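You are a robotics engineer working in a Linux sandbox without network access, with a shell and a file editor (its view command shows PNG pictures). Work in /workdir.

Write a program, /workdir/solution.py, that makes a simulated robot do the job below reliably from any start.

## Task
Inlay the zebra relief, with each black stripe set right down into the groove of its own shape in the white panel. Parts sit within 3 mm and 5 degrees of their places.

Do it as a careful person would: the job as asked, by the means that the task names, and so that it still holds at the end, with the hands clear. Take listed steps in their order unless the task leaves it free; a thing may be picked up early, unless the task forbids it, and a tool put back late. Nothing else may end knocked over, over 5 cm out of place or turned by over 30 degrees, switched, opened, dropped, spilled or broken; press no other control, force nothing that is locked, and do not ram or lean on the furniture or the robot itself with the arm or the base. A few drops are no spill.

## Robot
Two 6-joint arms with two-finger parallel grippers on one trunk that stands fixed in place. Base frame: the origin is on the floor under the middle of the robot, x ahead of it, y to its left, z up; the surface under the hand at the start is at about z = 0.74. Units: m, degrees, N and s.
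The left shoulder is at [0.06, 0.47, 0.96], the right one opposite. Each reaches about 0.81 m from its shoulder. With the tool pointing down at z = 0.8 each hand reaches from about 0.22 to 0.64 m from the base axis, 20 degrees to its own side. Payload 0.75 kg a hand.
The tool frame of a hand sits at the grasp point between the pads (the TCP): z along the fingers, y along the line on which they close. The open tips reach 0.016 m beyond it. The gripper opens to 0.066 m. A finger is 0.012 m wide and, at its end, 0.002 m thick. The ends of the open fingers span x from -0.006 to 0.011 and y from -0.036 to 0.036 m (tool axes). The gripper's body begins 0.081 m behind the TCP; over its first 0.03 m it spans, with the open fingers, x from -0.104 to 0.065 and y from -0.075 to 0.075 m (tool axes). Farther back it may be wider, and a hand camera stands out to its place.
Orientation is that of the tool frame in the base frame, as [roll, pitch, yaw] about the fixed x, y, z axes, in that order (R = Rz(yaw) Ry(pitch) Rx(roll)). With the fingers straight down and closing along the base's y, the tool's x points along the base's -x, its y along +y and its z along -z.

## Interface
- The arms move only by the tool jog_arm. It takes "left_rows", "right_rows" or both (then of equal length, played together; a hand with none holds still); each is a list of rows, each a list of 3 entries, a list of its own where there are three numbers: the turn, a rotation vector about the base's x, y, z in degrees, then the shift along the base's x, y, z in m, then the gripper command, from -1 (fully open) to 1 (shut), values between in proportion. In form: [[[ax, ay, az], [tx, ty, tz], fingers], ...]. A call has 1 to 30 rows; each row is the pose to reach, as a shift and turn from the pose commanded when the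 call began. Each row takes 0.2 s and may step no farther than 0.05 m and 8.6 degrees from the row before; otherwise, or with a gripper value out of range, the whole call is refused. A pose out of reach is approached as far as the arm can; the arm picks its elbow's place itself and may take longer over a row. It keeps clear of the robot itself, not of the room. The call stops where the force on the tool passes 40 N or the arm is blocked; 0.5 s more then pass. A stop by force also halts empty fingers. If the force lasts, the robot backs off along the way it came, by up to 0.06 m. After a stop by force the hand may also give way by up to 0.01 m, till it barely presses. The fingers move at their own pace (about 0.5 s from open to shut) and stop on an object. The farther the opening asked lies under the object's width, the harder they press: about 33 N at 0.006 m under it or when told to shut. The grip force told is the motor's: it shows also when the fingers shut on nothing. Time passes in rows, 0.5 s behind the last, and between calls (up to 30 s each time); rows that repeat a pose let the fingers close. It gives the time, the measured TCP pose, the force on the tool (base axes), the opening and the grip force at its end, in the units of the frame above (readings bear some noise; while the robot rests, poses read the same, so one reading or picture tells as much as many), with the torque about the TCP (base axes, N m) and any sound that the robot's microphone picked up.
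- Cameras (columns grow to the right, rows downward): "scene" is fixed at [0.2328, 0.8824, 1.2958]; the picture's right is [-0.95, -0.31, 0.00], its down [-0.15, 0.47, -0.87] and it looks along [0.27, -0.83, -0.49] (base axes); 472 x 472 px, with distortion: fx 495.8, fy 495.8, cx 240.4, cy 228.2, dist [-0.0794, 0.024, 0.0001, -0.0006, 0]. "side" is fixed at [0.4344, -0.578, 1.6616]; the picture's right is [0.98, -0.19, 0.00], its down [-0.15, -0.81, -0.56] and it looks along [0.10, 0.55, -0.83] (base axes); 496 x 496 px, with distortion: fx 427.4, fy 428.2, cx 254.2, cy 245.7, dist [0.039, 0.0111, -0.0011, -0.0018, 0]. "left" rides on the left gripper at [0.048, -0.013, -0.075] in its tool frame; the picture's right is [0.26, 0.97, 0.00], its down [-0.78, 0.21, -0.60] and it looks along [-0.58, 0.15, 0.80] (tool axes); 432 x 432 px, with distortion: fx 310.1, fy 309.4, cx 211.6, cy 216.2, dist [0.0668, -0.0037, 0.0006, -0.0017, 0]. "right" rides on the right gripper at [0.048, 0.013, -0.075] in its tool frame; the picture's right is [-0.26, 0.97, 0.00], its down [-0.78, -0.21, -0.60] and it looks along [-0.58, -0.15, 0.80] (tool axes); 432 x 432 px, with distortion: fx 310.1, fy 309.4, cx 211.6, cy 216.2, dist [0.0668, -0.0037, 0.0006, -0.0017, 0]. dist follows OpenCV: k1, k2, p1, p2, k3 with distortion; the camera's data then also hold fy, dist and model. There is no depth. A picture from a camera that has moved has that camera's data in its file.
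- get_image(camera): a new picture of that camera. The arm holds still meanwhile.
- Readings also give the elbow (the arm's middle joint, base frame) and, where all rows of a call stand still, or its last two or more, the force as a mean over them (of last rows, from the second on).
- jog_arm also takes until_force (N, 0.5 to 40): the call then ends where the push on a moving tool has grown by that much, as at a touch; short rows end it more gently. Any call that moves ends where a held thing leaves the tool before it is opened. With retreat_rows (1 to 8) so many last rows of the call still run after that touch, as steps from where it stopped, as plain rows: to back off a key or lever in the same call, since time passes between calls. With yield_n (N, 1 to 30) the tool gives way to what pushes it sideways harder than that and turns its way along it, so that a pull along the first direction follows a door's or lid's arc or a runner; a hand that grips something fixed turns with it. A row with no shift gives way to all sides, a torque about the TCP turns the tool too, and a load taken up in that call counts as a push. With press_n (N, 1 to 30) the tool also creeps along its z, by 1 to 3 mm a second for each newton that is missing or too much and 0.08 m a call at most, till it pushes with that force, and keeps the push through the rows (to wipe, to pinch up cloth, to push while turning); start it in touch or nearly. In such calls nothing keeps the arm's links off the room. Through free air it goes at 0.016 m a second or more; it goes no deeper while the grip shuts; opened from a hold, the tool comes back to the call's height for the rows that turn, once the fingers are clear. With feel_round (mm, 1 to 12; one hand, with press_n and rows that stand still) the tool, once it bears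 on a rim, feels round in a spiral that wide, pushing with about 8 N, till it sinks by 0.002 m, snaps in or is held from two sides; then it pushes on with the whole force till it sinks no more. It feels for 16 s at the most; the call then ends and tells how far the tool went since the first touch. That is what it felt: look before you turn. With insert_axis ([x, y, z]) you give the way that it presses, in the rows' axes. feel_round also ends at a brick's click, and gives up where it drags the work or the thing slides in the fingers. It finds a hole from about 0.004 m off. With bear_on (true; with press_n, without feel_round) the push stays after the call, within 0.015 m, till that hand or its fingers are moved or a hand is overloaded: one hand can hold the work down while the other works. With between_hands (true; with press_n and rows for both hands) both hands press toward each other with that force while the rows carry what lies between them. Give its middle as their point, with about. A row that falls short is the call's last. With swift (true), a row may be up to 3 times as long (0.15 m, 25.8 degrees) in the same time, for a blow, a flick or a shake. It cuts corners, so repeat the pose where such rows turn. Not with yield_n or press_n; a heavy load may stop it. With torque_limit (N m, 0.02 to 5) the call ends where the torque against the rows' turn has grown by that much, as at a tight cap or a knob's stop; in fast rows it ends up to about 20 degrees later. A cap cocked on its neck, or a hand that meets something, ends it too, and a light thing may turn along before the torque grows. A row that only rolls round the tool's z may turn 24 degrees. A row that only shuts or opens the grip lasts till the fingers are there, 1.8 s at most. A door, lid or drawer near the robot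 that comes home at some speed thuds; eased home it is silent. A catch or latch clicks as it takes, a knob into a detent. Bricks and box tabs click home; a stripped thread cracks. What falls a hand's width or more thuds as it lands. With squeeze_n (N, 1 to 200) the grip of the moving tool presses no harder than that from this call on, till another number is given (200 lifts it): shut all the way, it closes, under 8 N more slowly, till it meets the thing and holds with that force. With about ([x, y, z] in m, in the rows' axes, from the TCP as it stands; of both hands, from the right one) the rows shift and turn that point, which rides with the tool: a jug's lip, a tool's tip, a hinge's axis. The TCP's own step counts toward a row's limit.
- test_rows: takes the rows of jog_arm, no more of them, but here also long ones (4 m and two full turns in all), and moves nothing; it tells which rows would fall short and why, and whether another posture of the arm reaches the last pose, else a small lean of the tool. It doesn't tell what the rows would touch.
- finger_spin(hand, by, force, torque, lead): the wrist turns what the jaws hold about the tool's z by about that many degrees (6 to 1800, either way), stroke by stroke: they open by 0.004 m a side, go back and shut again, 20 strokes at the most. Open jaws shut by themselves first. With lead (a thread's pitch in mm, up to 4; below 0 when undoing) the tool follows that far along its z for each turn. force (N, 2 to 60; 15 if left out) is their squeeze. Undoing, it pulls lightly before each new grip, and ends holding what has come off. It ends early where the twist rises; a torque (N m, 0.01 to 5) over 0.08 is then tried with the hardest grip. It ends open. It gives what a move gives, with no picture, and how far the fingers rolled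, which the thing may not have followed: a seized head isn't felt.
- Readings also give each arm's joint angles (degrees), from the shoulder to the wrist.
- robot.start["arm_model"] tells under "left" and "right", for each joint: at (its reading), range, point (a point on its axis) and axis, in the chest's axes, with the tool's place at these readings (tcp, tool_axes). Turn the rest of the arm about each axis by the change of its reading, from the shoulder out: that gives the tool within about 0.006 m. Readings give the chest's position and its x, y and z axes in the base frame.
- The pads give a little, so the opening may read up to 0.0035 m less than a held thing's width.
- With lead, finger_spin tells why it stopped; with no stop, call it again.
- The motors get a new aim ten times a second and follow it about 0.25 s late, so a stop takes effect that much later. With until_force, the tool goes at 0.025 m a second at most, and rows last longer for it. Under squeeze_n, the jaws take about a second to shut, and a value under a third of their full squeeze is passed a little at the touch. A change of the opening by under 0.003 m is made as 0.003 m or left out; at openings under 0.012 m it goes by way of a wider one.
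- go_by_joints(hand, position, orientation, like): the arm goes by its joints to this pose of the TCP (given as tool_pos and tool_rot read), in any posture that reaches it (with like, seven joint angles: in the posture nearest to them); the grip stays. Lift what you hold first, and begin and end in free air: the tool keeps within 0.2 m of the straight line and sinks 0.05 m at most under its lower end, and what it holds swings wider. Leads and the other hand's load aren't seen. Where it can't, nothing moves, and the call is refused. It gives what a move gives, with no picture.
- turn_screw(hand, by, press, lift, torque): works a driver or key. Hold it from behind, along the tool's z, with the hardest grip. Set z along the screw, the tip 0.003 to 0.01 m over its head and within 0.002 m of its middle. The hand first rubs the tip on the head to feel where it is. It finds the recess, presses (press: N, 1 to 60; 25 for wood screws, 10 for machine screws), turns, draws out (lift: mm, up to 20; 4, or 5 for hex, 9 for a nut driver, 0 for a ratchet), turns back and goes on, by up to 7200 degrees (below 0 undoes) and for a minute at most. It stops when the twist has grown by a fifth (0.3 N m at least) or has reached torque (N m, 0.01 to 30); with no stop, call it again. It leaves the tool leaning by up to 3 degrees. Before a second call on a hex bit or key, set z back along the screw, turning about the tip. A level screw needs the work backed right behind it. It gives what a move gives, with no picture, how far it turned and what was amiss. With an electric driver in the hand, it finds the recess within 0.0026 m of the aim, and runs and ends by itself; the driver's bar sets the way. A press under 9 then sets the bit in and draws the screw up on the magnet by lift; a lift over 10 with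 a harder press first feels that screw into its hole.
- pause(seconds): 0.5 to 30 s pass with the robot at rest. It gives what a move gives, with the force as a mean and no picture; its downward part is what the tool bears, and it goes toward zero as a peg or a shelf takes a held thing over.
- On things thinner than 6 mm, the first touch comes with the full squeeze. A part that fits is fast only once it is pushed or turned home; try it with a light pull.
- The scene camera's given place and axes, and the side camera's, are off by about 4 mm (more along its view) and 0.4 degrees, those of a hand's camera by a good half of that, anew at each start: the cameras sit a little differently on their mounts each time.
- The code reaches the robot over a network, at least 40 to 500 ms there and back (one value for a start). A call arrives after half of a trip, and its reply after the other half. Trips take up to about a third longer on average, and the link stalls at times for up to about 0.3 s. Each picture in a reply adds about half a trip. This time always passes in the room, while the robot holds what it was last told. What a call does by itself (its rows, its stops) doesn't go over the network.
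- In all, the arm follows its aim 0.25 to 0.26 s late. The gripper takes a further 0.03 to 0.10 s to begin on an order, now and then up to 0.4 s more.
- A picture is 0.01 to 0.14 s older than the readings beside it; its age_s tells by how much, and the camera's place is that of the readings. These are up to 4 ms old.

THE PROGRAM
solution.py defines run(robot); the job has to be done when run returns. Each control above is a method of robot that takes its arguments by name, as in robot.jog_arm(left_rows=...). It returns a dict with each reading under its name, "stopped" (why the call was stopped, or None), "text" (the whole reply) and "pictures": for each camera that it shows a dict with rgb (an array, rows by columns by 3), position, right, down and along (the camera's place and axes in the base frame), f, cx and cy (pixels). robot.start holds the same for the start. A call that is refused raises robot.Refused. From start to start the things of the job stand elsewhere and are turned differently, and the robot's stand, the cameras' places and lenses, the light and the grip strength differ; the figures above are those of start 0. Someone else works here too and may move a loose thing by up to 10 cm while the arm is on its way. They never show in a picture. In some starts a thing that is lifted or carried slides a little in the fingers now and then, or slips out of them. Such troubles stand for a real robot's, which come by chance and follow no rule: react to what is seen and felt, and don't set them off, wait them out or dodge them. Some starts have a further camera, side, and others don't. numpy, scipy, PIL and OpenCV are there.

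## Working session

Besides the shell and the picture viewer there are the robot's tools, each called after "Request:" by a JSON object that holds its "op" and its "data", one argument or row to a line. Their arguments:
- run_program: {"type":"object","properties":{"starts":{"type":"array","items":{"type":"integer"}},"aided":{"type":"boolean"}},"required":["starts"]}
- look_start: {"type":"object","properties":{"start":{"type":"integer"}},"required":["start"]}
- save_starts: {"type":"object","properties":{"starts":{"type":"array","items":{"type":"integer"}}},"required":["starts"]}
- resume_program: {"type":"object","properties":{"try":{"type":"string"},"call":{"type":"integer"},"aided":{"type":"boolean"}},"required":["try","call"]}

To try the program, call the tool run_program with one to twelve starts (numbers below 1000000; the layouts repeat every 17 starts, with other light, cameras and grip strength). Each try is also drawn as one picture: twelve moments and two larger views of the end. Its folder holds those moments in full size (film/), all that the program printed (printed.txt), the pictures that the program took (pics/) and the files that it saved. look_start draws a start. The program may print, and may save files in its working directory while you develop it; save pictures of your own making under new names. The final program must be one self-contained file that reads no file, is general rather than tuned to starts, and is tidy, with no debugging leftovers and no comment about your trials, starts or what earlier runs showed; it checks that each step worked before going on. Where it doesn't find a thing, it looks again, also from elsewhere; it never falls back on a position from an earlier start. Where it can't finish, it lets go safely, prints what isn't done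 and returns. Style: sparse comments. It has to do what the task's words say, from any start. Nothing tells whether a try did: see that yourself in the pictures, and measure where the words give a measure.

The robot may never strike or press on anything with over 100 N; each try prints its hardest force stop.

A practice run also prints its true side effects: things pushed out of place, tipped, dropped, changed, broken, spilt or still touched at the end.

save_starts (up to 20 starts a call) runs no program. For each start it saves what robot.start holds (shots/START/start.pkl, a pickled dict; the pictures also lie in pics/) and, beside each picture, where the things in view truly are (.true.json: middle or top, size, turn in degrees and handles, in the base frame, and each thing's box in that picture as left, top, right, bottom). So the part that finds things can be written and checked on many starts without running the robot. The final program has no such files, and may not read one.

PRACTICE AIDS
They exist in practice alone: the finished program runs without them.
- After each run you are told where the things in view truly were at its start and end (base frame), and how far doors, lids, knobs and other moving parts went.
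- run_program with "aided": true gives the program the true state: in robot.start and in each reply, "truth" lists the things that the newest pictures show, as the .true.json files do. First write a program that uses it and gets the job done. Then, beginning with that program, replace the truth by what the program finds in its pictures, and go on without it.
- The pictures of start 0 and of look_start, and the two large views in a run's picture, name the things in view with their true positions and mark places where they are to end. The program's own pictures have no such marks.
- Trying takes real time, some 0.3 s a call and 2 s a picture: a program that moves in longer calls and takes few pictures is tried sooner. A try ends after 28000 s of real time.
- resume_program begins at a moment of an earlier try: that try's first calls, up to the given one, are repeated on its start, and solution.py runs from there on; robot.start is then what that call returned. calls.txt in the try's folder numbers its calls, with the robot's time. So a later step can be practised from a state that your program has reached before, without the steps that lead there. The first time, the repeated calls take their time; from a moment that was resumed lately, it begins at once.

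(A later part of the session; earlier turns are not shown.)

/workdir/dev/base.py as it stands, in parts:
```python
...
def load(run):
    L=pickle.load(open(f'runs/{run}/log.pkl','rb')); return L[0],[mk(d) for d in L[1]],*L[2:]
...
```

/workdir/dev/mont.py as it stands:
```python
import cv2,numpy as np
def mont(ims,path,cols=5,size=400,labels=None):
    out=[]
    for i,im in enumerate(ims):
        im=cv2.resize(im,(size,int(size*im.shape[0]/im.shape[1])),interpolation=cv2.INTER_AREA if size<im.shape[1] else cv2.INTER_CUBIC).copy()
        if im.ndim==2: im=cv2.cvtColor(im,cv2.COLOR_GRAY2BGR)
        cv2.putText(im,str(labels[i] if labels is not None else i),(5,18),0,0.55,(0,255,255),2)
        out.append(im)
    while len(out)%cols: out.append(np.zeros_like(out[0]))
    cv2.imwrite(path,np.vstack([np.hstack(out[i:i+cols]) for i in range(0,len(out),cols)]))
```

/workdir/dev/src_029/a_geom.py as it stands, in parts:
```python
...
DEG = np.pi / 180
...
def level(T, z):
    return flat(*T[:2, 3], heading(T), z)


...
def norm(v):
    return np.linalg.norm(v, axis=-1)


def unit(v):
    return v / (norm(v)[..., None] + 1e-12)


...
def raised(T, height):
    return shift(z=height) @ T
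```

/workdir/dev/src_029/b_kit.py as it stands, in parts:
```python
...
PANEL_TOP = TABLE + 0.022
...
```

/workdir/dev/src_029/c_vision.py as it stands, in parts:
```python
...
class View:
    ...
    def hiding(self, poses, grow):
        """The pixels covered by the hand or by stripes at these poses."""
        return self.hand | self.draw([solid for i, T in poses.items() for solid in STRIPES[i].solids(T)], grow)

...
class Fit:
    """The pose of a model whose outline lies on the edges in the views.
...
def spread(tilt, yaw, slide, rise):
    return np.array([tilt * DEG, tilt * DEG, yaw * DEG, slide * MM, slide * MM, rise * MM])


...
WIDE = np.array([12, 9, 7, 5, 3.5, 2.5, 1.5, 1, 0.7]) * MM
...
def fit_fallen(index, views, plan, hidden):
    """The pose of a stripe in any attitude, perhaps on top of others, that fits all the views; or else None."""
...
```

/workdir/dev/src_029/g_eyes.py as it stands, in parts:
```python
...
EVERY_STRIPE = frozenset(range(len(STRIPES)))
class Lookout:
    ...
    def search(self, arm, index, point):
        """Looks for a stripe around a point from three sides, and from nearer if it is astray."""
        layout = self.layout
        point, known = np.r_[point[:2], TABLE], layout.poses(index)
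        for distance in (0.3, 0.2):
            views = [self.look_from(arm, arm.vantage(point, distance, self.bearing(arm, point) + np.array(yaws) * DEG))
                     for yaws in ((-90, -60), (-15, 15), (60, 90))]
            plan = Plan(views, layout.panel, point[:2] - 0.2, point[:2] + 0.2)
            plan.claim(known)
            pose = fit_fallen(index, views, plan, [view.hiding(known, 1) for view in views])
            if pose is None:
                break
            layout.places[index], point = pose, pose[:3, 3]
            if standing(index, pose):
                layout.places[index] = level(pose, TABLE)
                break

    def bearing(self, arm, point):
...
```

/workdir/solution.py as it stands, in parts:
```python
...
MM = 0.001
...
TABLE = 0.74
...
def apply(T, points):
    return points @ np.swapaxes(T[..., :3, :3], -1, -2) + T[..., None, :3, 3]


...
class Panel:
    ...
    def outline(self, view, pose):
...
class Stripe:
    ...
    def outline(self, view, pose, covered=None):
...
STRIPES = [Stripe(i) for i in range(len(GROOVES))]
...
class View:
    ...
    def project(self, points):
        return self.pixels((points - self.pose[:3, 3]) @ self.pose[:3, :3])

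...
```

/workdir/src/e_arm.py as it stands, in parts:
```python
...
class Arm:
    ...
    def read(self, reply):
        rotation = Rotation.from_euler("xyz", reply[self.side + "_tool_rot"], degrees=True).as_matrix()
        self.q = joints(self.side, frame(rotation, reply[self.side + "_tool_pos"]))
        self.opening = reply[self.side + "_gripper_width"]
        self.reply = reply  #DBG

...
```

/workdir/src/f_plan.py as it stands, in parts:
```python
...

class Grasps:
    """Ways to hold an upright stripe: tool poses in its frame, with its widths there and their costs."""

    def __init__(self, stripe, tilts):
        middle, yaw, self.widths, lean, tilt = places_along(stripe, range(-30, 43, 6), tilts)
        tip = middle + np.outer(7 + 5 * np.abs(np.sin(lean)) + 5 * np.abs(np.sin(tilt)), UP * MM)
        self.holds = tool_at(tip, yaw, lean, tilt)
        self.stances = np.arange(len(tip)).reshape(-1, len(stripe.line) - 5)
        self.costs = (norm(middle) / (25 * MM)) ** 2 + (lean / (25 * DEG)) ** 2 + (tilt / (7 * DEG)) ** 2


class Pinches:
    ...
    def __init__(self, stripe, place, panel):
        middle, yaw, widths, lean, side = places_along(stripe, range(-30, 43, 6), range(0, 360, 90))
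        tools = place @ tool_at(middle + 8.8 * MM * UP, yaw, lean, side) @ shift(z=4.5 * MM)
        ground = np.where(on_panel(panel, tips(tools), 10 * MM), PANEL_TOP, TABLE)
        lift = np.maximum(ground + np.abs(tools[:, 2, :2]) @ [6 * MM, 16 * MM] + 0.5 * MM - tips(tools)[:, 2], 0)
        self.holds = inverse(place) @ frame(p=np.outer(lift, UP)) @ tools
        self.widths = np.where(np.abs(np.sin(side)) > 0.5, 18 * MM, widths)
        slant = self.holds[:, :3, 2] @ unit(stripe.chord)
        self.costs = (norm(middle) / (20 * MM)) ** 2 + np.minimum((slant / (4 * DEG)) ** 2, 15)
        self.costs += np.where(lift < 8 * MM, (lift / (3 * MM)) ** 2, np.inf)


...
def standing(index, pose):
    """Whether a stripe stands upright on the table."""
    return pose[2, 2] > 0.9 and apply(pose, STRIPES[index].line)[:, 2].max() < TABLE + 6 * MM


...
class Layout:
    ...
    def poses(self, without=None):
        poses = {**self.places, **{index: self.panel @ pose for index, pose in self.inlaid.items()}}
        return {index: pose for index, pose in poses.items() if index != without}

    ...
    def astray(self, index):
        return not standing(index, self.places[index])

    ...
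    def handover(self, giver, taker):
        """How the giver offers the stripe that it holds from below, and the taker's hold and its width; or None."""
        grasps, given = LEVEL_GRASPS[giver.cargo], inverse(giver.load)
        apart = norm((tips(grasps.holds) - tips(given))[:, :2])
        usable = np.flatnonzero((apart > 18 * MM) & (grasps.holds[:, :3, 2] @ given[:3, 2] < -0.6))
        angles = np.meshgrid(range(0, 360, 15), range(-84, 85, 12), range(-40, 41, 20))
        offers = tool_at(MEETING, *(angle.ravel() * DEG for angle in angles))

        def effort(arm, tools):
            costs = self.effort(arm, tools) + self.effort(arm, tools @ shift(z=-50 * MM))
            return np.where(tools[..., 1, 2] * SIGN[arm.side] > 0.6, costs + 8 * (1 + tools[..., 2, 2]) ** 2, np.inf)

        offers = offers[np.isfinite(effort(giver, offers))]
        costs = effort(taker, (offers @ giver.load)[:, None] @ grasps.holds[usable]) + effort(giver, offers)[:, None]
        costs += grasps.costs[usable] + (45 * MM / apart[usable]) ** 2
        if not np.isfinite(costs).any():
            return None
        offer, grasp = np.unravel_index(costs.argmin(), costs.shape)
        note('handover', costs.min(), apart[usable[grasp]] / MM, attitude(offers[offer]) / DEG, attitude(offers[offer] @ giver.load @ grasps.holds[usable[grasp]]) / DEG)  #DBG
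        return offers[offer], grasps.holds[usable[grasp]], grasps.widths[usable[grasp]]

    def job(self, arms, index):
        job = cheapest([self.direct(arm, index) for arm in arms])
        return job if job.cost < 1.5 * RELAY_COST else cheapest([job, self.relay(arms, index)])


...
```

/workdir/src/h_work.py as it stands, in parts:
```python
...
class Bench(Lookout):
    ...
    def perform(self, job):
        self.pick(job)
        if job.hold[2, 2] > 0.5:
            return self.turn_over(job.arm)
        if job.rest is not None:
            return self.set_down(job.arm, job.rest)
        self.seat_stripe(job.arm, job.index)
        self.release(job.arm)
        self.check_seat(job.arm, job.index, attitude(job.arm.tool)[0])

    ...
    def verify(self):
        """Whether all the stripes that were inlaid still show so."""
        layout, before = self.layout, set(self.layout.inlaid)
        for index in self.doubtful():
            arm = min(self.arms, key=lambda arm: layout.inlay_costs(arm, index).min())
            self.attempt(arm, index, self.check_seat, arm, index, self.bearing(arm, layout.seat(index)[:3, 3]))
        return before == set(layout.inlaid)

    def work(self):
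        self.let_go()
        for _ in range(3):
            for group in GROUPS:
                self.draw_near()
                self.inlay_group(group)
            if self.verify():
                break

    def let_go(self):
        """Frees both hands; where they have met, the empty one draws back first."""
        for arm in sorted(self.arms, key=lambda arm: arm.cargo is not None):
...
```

```bash
cd /workdir; python - <<'E'
import pickle,numpy as np
for s in (120,121,122,124,127,130):
    N=pickle.load(open(f'runs/032_start{s}/log.pkl','rb'))[2]
    print('==',s); line=''
    for t,v,k,*a in N:
        if k=='job' and a[1]=='SPOIL': print(line); line=f'{t:.0f}s #{a[0]}:'
        elif k=='job': line+=f' job{a[0]}'
        elif k=='fallen': line+=f' t{np.degrees(np.arccos(np.clip(a[1][2][2,2],-1,1))):.0f}(q{a[1][0]:.2f})' if a[1] else ' none'
        elif k=='handover': line+=f' HANDOVER[apart {a[1]:.0f}]'
        elif k=='take': line+=f' take{np.round(a[0],1)}'
        elif k=='took': line+=f' took {a[0]:.1f}/{a[1]:.1f}'
        elif k=='trouble': line+=f' !{a[1][:40]}'
        elif k=='found' and line: line+=' SURVEY'
        elif k=='result': line+=f' => {a[1]} {a[2]}'
    print(line)
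E
```

```text
== 120

81s #5: t0(q0.92) => ok 0
131s #5: t179(q0.71) t178(q0.77) job5 !the fingers didn't get hold of stripe 5 t180(q0.74) t179(q0.71) job5 HANDOVER[apart 34] take[-0.7 -1.2  0.2] took 11.3/11.0 => ok 2
284s #11: t0(q0.90) => ok 0
324s #3: t0(q0.74) => ok 0
361s #1: t2(q0.83) => ok 0
392s #1: !the left arm was stopped: stopped in row t3(q0.78) => ok 0
416s #4: t0(q0.88) => ok 0
467s #3: t0(q0.86) => ok 0
506s #8: t1(q0.76) => ok 0
539s #7: t179(q0.70) t179(q0.70) job7 HANDOVER[apart 21] take[ 2.7 -1.6  0.9] took 9.8/10.0 => ok 0
657s #9: t90(q0.72) t89(q0.70) job9 t1(q0.78) => ok 0
== 121
 job7
176s #0: t177(q0.71) t178(q0.75) job0 HANDOVER[apart 19] take[ 1.1 -1.2 -0.8] took 16.0/10.0 !the other hand didn't get hold of stripe t90(q0.84) t93(q0.80) job0 t2(q0.86) => ok 2
383s #5: t0(q0.91) => ok 0
426s #3: t0(q0.83) => ok 0
467s #8: t89(q0.77) t90(q0.78) job8 t22(q0.57) => ok 0
563s #2: t96(q0.85) t92(q0.85) job2 t1(q0.91) => ok 0
666s #9: t1(q0.77) => ok 0
714s #3: t1(q0.87) => ok 0
748s #1: t1(q0.84) => ok 0
799s #1: t0(q0.87) => ok 0
853s #4: t0(q0.87) => ok 0
== 122

126s #4: t0(q0.89) => ok 0
159s #7: !stripe 7 isn't where it was t2(q0.80) => ok 0
184s #11: t0(q0.91) => ok 0
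226s #8: t1(q0.81) => ok 0
259s #9: t88(q0.77) t86(q0.78) job9 t1(q0.71) => ok 0
351s #1: t1(q0.90) => ok 0
394s #0: t109(q0.60) t115(q0.76) => ASTRAY 0
449s #3: t1(q0.80) job0 t1(q0.75) => ok 0
521s #5: t0(q0.86) => ok 0
560s #5: t0(q0.89) => ok 0
592s #6: t81(q0.73) t86(q0.73) job6 t87(q0.88) t86(q0.78) job6 t1(q0.85) => ok 1
== 124
 job10
161s #11: t89(q0.78) t83(q0.69) job11 t1(q0.90) => ok 0
243s #4: t1(q0.87) => ok 0
273s #7: t87(q0.70) t93(q0.61) job7 t1(q0.67) => ok 0
358s #1: !stripe 1 isn't where it was t1(q0.78) => ok 0
373s #3: t91(q0.57) t90(q0.65) job3 t1(q0.68) => ok 0
461s #5: t1(q0.87) => ok 0
499s #6: t1(q0.90) => ok 0
532s #2: t93(q0.77) t89(q0.82) job2 t1(q0.86) => ok 0
629s #3: t177(q0.77) t139(q0.62) job3 !the fingers didn't get hold of stripe 3 t151(q0.49) SURVEY t176(q0.64) t179(q0.74) job3 HANDOVER[apart 34] take[-1.3  0.7  0.2] took 13.5/13.8 => ok 1
855s #5: t87(q0.72) t90(q0.68) job5 t0(q0.85) => ok 0
941s #0: t2(q0.82) => ok 0
== 127
 job7
179s #8: t0(q0.88) => ok 0
213s #5: t1(q0.90) => ok 0
252s #2: t1(q0.93) => ok 0
299s #4: t0(q0.90) => ok 0
349s #9: t1(q0.71) => ok 0
390s #11: t1(q0.89) => ok 0
426s #7: t56(q0.90) t137(q0.58) => ASTRAY 0
473s #3: t178(q0.72) t179(q0.67) job7 !the fingers didn't get hold of stripe 7 t125(q0.56) job3 HANDOVER[apart 36] take[-0.7 -0.   0.5] took 13.5/13.8 => ok 0
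615s #1: t1(q0.79) => ok 0
661s #0: t4(q0.61) => ok 0
697s #4: !the fingers didn't get hold of stripe 4 t0(q0.92) => ok 0
== 130
 job8
148s #6: t0(q0.90) => ok 0
181s #3: t178(q0.75) t173(q0.59) job3 HANDOVER[apart 33] take[-1.   0.  -0.3] took 13.3/13.8 => ok 0
291s #1: t179(q0.62) t178(q0.66) job1 HANDOVER[apart 37] take[-1.2  0.6  0.1] took 14.4/14.2 => ok 0
399s #9: t90(q0.67) t91(q0.79) job9 t1(q0.74) => ok 0
502s #7: t78(q0.64) t80(q0.60) job7 !the left arm was stopped: stopped in row t25(q0.59) => ok 1
572s #4: t2(q0.89) => ok 0
605s #5: t88(q0.81) t88(q0.70) job5 t1(q0.83) => ok 0
682s #1: t179(q0.73) t180(q0.68) job1 HANDOVER[apart 37] take[ 0.  -0.1  2.4] took 14.4/14.2 => ok 0
783s #11: !stripe 11 isn't where it was t0(q0.83) => ok 0
801s #8: t1(q0.64) => ok 0
837s #4: t179(q0.62) t180(q0.62) job4 HANDOVER[apart 37] take[ 0.9 -0.4  0.4] took 11.8/11.2 => ok 0
```

```bash
cd /workdir && cat > dev/fa1.py <<'E'
import sys,pickle; sys.path.insert(0,'/workdir'); sys.path.insert(0,'/workdir/dev')
from solution import *
from mont import mont
def view(d):
    v=View.__new__(View); v.__dict__.update(d); v.rgb=cv2.imdecode(d['rgb'],1); v.hand=cv2.imdecode(d['hand'],0)>0; return v
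ims=[];lab=[]
for run,index,t0,t1 in eval(sys.argv[1]):
    _,V,N,M=pickle.load(open(f'runs/{run}/log.pkl','rb'))
    for t,v,k,*a in N:
        if k=='fallen' and a[0]==index and t0<=t<=t1 and a[1]:
            q,n,T=a[1]; print(run,t,round(q,2),n,T[:3,3].round(4),round(np.degrees(np.arccos(T[2,2]))),apply(T,STRIPES[index].corners)[:,2].min().round(4))
            for d in V[v-3:v]:
                w=view(d); c=w.project(T[:3,3]).astype(int); P=np.pad(w.rgb[...,::-1],((90,90),(90,90),(0,0)))
                c=np.clip(c,0,431); crop=cv2.resize(cv2.convertScaleAbs(P[c[1]+20:c[1]+160,c[0]+20:c[0]+160],alpha=1.6),(420,420),interpolation=cv2.INTER_CUBIC)
                uv=(w.project(apply(T,STRIPES[index].outline(w,T)[0]))-c+70+.5)*3
                for p in uv: cv2.circle(crop,tuple(p.astype(int)),1,(0,0,255),-1)
                ims.append(crop); lab.append(f'{run[-3:]} #{index} {t:.0f} q{q:.2f}')
mont(ims,'view/fa.png',6,320,lab)
E
python dev/fa1.py "[('032_start127',7,420,600),('032_start122',0,390,450),('032_start124',3,629,720)]"
```

```text
032_start127 460.9 0.9 78 [0.53 0.37 0.74] 56 0.732
032_start127 473.4 0.58 48 [0.5  0.2  0.76] 137 0.7447
032_start127 561.6 0.56 42 [0.35 0.2  0.76] 125 0.7453
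032_start122 434.5 0.6 77 [0.51 0.34 0.75] 109 0.7347
032_start122 448.6 0.76 120 [0.51 0.33 0.75] 115 0.74
032_start124 667.7 0.77 370 [0.5  0.33 0.76] 177 0.7391
032_start124 682.2 0.62 96 [0.4  0.21 0.76] 139 0.7331
032_start124 713.8 0.49 191 [0.5  0.33 0.76] 151 0.7371
```

View /workdir/view/fa.png

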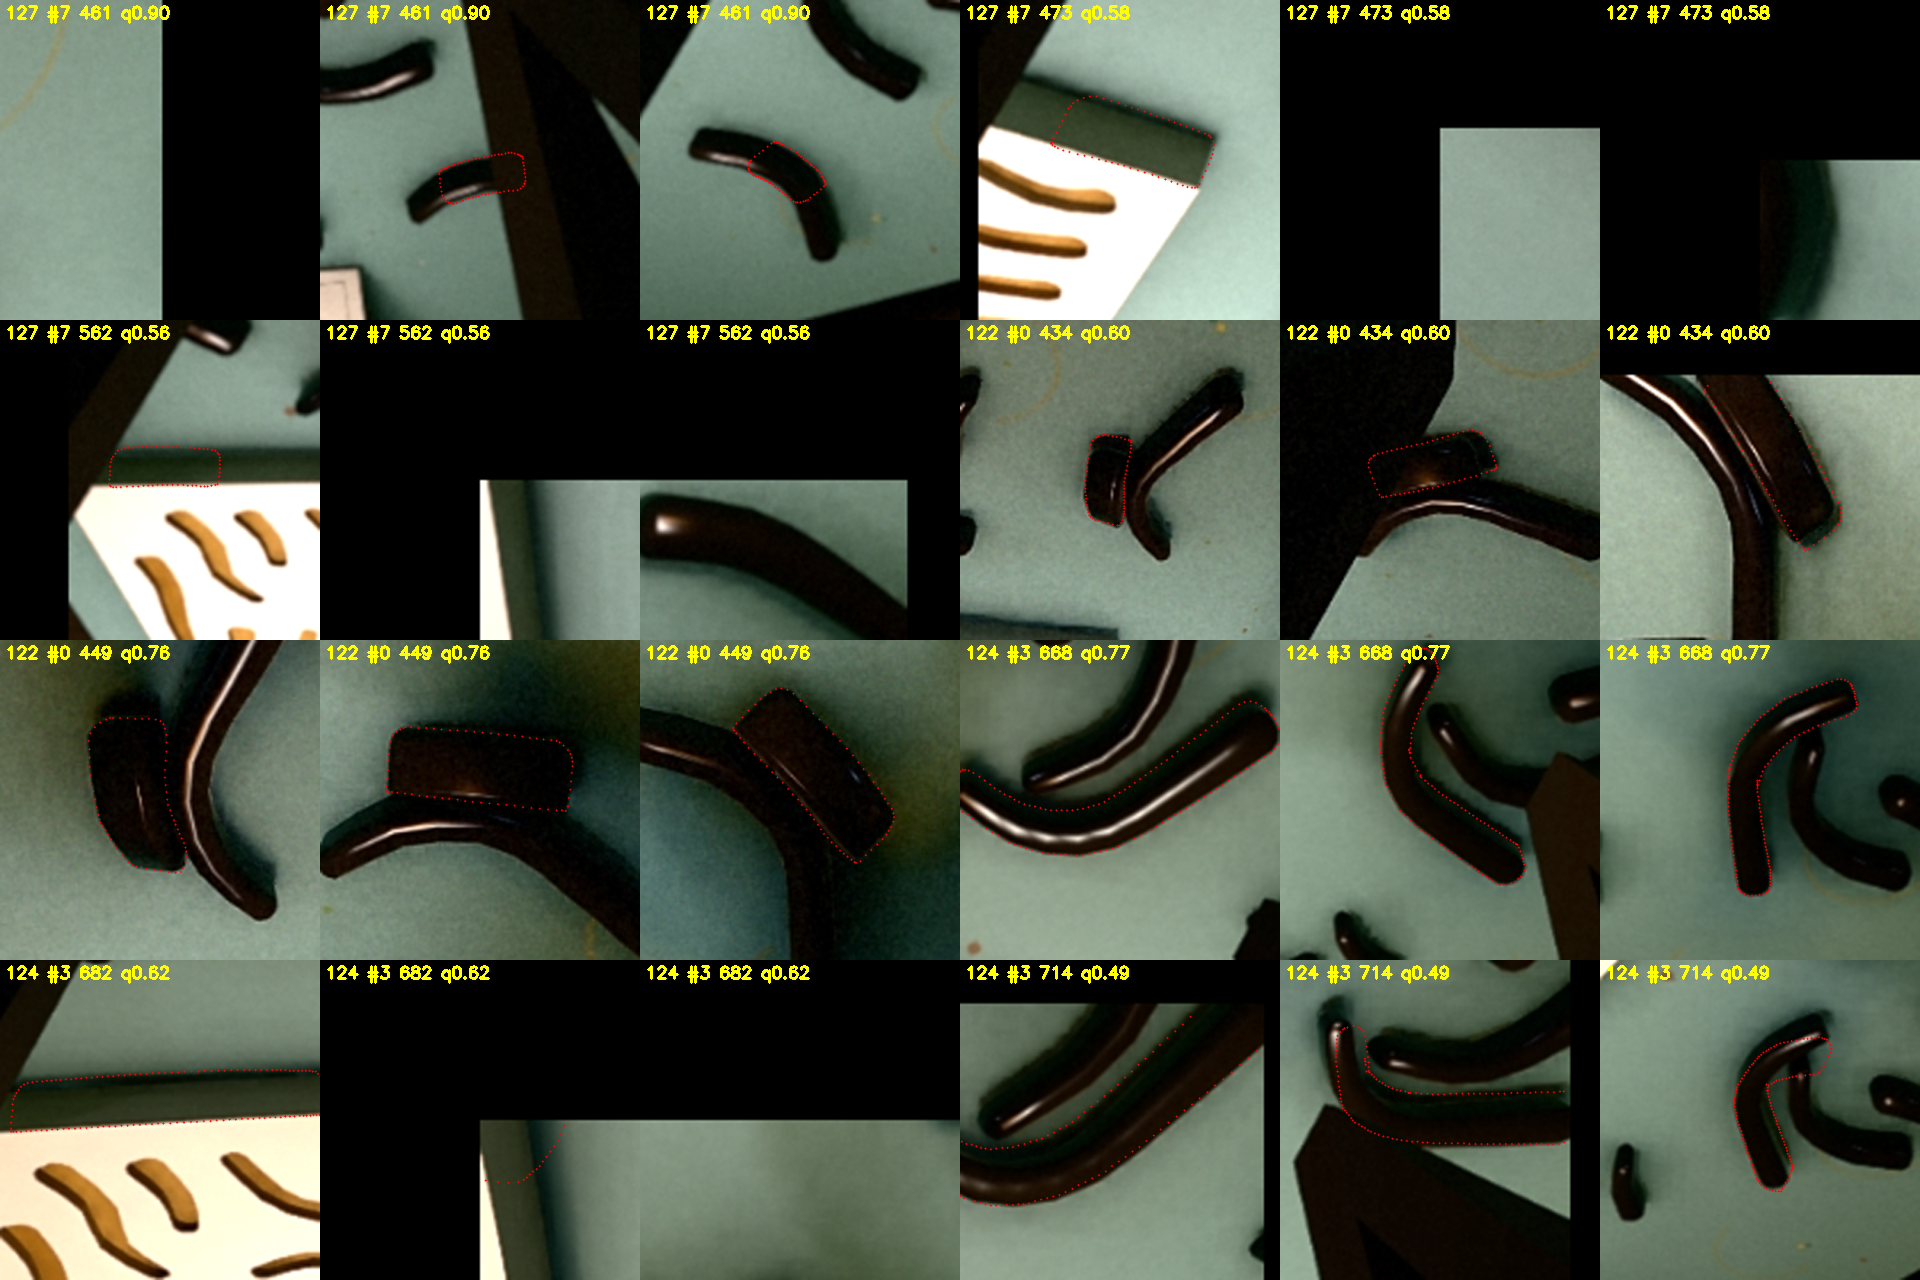

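```bash
cd /workdir && cat > dev/fa2.py <<'E'
import sys,pickle,glob; sys.path.insert(0,'/workdir'); sys.path.insert(0,'/workdir/dev')
from solution import *
def view(d):
    v=View.__new__(View); v.__dict__.update(d); v.rgb=cv2.imdecode(d['rgb'],1); v.hand=cv2.imdecode(d['hand'],0)>0; return v
rows=[]
for f in sorted(glob.glob('runs/03[12]*/log.pkl')+glob.glob('runs/02[1-8]*/log.pkl')):
    _,V,N,M=pickle.load(open(f,'rb'))
    for t,v,k,*a in N:
        if k=='fallen' and a[1] and len(a[1])==3:
            q,n,T=a[1]
            try: total=sum(len(STRIPES[a[0]].outline(view(d),T)[0]) for d in V[v-3:v])
            except Exception as e: continue
            rows.append((n/max(total,1),f.split('/')[1],a[0],round(t),round(q,2),n,total,round(np.degrees(np.arccos(np.clip(T[2,2],-1,1)))),round((apply(T,STRIPES[a[0]].corners)[:,2].min()-TABLE)/MM,1)))
rows.sort(); print(len(rows))
for r in rows[:45]: print(round(r[0],2),*r[1:])
print(np.percentile([r[0] for r in rows],[25,50,75]))
E
python dev/fa2.py
```

```text
185
0.39 032_start122 0 434 0.6 77 200 109 -5.3
0.51 032_start124 3 714 0.49 191 374 151 -2.9
0.55 032_start127 7 461 0.9 78 143 56 -8.0
0.57 032_start122 0 449 0.76 120 210 115 -0.0
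0.57 032_start120 1 416 0.78 227 397 3 -1.3
0.57 032_start121 8 563 0.57 268 468 22 -6.4
0.61 032_start130 4 605 0.89 294 480 2 -0.6
0.62 032_start127 7 562 0.56 42 68 125 5.3
0.62 031_start122 9 519 0.49 205 329 162 -1.1
0.63 032_start124 3 682 0.62 96 152 139 -6.9
0.64 031_start124 11 419 0.52 183 286 166 -0.7
0.64 031_start122 9 584 0.55 212 329 14 -2.2
0.65 031_start122 0 829 0.53 142 219 168 -0.5
0.67 032_start124 3 401 0.57 272 407 91 1.3
0.67 032_start120 1 392 0.83 261 389 2 -0.7
0.68 032_start130 4 881 0.62 327 478 179 -1.3
0.69 032_start127 7 473 0.58 48 70 137 4.7
0.69 032_start124 7 327 0.61 149 215 93 0.7
0.72 031_start122 4 670 0.59 345 477 178 -1.7
0.73 028_start5101 12 1050 0.63 259 357 22 19.6
0.73 032_start124 3 790 0.64 313 431 176 -0.7
0.73 032_start130 7 546 0.6 154 212 80 -2.5
0.73 032_start127 0 697 0.61 160 220 4 -0.6
0.73 032_start130 4 894 0.62 354 486 180 -1.3
0.73 031_start124 4 712 0.72 359 491 179 -0.6
0.73 032_start121 9 714 0.77 243 332 1 0.3
0.74 032_start120 9 697 0.72 231 313 90 0.1
0.74 032_start130 3 235 0.59 324 437 173 -1.5
0.74 032_start124 7 314 0.7 154 207 87 1.5
0.75 032_start130 7 572 0.59 165 220 25 -4.3
0.75 032_start122 9 351 0.71 237 315 1 -0.2
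0.76 031_start122 1 212 0.63 294 389 179 -0.7
0.76 031_start122 4 657 0.69 369 484 177 -1.4
0.76 032_start124 3 416 0.65 321 421 90 0.7
0.76 031_start124 4 726 0.76 372 487 179 -0.8
0.78 032_start127 3 529 0.67 326 420 179 -0.6
0.78 028_start5111 1 258 0.63 297 382 2 16.6
0.78 031_start120 8 556 0.68 361 464 179 -1.3
0.79 032_start120 9 710 0.7 243 309 89 -0.2
0.79 032_start130 1 326 0.62 320 404 179 -1.7
0.8 032_start130 7 532 0.64 167 210 78 -0.7
0.8 032_start124 3 461 0.68 335 421 1 0.4
0.8 028_start5101 1 196 0.8 306 384 0 0.1
0.8 032_start130 1 340 0.66 310 389 178 -2.8
0.8 032_start130 8 837 0.64 382 479 1 -0.8
[0.81 0.87 0.94]
```

```bash
cd /workdir && sed -i 's/rows.append((n\/max(total,1),/rows.append((n*MM\/norm(STRIPES[a[0]].chord),/; s/rows\[:45\]/rows[:22]/' dev/fa2.py && python dev/fa2.py && sed -n 292,312p src/c_vision.py
```

```text
185
0.85 032_start127 7 562 0.56 42 68 125 5.3
0.87 032_start124 3 682 0.62 96 152 139 -6.9
0.97 032_start127 7 473 0.58 48 70 137 4.7
1.58 032_start127 7 461 0.9 78 143 56 -8.0
1.61 032_start122 0 434 0.6 77 200 109 -5.3
1.73 032_start124 3 714 0.49 191 374 151 -2.9
1.84 032_start121 8 563 0.57 268 468 22 -6.4
2.36 031_start122 9 519 0.49 205 329 162 -1.1
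2.4 028_start5101 12 1050 0.63 259 357 22 19.6
2.41 032_start120 1 416 0.78 227 397 3 -1.3
2.43 032_start130 4 605 0.89 294 480 2 -0.6
2.44 031_start122 9 584 0.55 212 329 14 -2.2
2.46 032_start124 3 401 0.57 272 407 91 1.3
2.48 031_start120 8 556 0.68 361 464 179 -1.3
2.51 032_start122 0 449 0.76 120 210 115 -0.0
2.56 031_start120 8 703 0.73 373 459 178 -1.3
2.59 031_start124 11 419 0.52 183 286 166 -0.7
2.62 032_start130 8 837 0.64 382 479 1 -0.8
2.65 032_start120 8 539 0.76 386 470 1 0.2
2.66 032_start120 9 697 0.72 231 313 90 0.1
2.71 032_start130 4 881 0.62 327 478 179 -1.3
2.72 028_start5101 12 997 0.72 293 356 9 15.9
[3.08 3.49 3.91]
        found, left = best_set([fit for fit in fits if fit[1] > 0.58], plan), left - batch
        plan.claim(found)
    return found


def any_guesses(plan, index):
    """Likely poses of a stripe that may have fallen, the likeliest first."""
    guesses = [guess for posture in STRIPES[index].postures() for guess in plan.guesses(index, 3, posture)]
    return [pose for _, pose in sorted(guesses, key=lambda guess: -guess[0])]


def fit_fallen(index, views, plan, hidden):
    """The pose of a stripe in any attitude, perhaps on top of others, that fits all the views; or else None."""
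    fits = [Fit(STRIPES[index], views, raised(guess, lift), spread(20, 20, 8, 8), WIDE[1:], hidden)
            for guess in any_guesses(plan, index) for lift in ([0, 10 * MM] if guess[2, 3] > PANEL_TOP - MM else [0])]
    QUALITY['fallen'] = fits  #DBG
    fit = max(fits, key=lambda fit: (fit.quality - 0.4) * fit.count, default=None)
    note('fallen', index, fit and (fit.quality, fit.count, fit.pose))  #DBG
    return fit.pose if fit and fit.quality > 0.5 and fit.count > 60 else None
```

```bash
cd /workdir && python - <<'E'
def sub(p,a,b):
    s=open(p).read(); assert s.count(a)==1,(p,a); open(p,'w').write(s.replace(a,b))
sub('src/c_vision.py','''def fit_fallen(index, views, plan, hidden):
    """The pose of a stripe in any attitude, perhaps on top of others, that fits all the views; or else None."""
    fits = [Fit(STRIPES[index], views, raised(guess, lift), spread(20, 20, 8, 8), WIDE[1:], hidden)
            for guess in any_guesses(plan, index) for lift in ([0, 10 * MM] if guess[2, 3] > PANEL_TOP - MM else [0])]
''','''def fit_fallen(index, views, guesses, hidden):
    """The best fit of a stripe in any attitude, perhaps on top of others, or None; good if most of it shows."""
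    fits = [Fit(STRIPES[index], views, raised(guess, lift), spread(20, 20, 8, 8), WIDE[1:], hidden)
            for guess in guesses for lift in ([0, 10 * MM] if guess[2, 3] > PANEL_TOP - MM else [0])]
''')
sub('src/c_vision.py','''    return fit.pose if fit and fit.quality > 0.5 and fit.count > 60 else None
''','''    if fit is None or fit.quality < 0.5 or fit.count < 60:
        return None
    fit.good = fit.count > 0.58 * len(views) * norm(STRIPES[index].chord) / MM
    return fit
''')
sub('src/g_eyes.py','''        """Looks for a stripe around a point from three sides, and from nearer if it is astray."""
        layout = self.layout
        point, known = np.r_[point[:2], TABLE], layout.poses(index)
''','''        """Looks for a stripe around a point from three sides, and from nearer unless it plainly stands."""
        layout = self.layout
        point, known, hints = np.r_[point[:2], TABLE], layout.poses(index), []
''')
sub('src/g_eyes.py','''            pose = fit_fallen(index, views, plan, [view.hiding(known, 1) for view in views])
            if pose is None:
                break
            layout.places[index], point = pose, pose[:3, 3]
            if standing(index, pose):
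                layout.places[index] = level(pose, TABLE)
                break
''','''            fit = fit_fallen(index, views, hints + any_guesses(plan, index), [view.hiding(known, 1) for view in views])
            if fit is None:
                break
            if fit.good and standing(index, fit.pose):
                layout.places[index] = level(fit.pose, TABLE)
                break
            if fit.good:
                layout.places[index] = fit.pose
            point, hints = fit.pose[:3, 3], [fit.pose]
''')
sub('src/f_plan.py','''        slant = self.holds[:, :3, 2] @ unit(stripe.chord)
        self.costs = (norm(middle) / (20 * MM)) ** 2 + np.minimum((slant / (4 * DEG)) ** 2, 15)
''','''        slant = self.holds[:, :3, 2] @ unit(stripe.chord)
        off_centre = norm(middle) - 16 * MM * from_below(self.holds)  # leaves room for the other hand
        self.costs = (off_centre / (20 * MM)) ** 2 + np.minimum((slant / (4 * DEG)) ** 2, 15)
''')
sub('src/f_plan.py','''class Grasps:
''','''def from_below(holds):
    return holds[..., 2, 2] > 0.5


class Grasps:
''')
sub('src/f_plan.py','(apart > 18 * MM)','(apart > 20 * MM)')
sub('src/h_work.py','if job.hold[2, 2] > 0.5:','if from_below(job.hold):')
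sub('src/h_work.py','''            if self.verify():
                break
''','''            if self.verify():
                if set(self.layout.inlaid) == EVERY_STRIPE:
                    break
                self.layout.places.clear()
''')
E
python build.py debug dev/x10.py && sed -n '/def turn_over/,/def free_hand/p;/def work/,/^def persist/p' src/h_work.py | grep -v DBG
```

```text
1700 lines
    def turn_over(self, giver):
        """Passes a stripe that is held from below to the other hand, which sets it down upright."""
        taker, index = next(arm for arm in self.arms if arm is not giver), giver.cargo
        plan = self.layout.handover(giver, taker)
        if plan is None:
            raise Trouble(f"stripe {index} can't be passed to the other hand")
        offer, hold, width = plan
        giver.reach_across(offer)
        tool = giver.tool @ giver.load @ hold
        taker.set_grip(width + 18 * MM)
        taker.reach_across(tool @ shift(z=-50 * MM))
        taker.move(tool @ shift(z=-20 * MM), 8 * MM)
        taker.move(tool, 5 * MM)
        taker.set_fingers(0)
        if abs(taker.opening - width) > 3 * MM:
            raise Trouble(f"the other hand didn't get hold of stripe {index}")
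        giver.cargo, taker.cargo, taker.load = None, index, inverse(hold)
        self.let_go()

    def perform(self, job):
        self.pick(job)
        if from_below(job.hold):
            return self.turn_over(job.arm)
        if job.rest is not None:
            return self.set_down(job.arm, job.rest)
        self.seat_stripe(job.arm, job.index)
        self.release(job.arm)
        self.check_seat(job.arm, job.index, attitude(job.arm.tool)[0])

    def attempt(self, arm, index, step, *arguments):
        """Takes a step with a stripe; frees the hand after trouble, and looks for the stripe if it is lost."""
        layout = self.layout
        try:
            step(*arguments)
        except Trouble as trouble:
            print(f"Setback: {trouble}.")
            layout.failures[index] += 1
            if not persist(self.let_go):
                raise
        if index not in layout.poses():
            self.search(arm, index, tips(arm.tool))

    def free_hand(self, arm):
    def work(self):
        self.let_go()
        for _ in range(3):
            for group in GROUPS:
                self.draw_near()
                self.inlay_group(group)
            if self.verify():
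                if set(self.layout.inlaid) == EVERY_STRIPE:
                    break
                self.layout.places.clear()

    def let_go(self):
        """Frees both hands; where they have met, the empty one draws back first."""
        for arm in sorted(self.arms, key=lambda arm: arm.cargo is not None):
            if arm.aloft and arm.cargo is None:
                arm.set_fingers(arm.opening + 12 * MM)
                arm.move(arm.tool @ shift(z=-50 * MM), 8 * MM)
            if arm.aloft:
                arm.park()
            self.free_hand(arm)


def persist(step, *arguments, tries=4):
```

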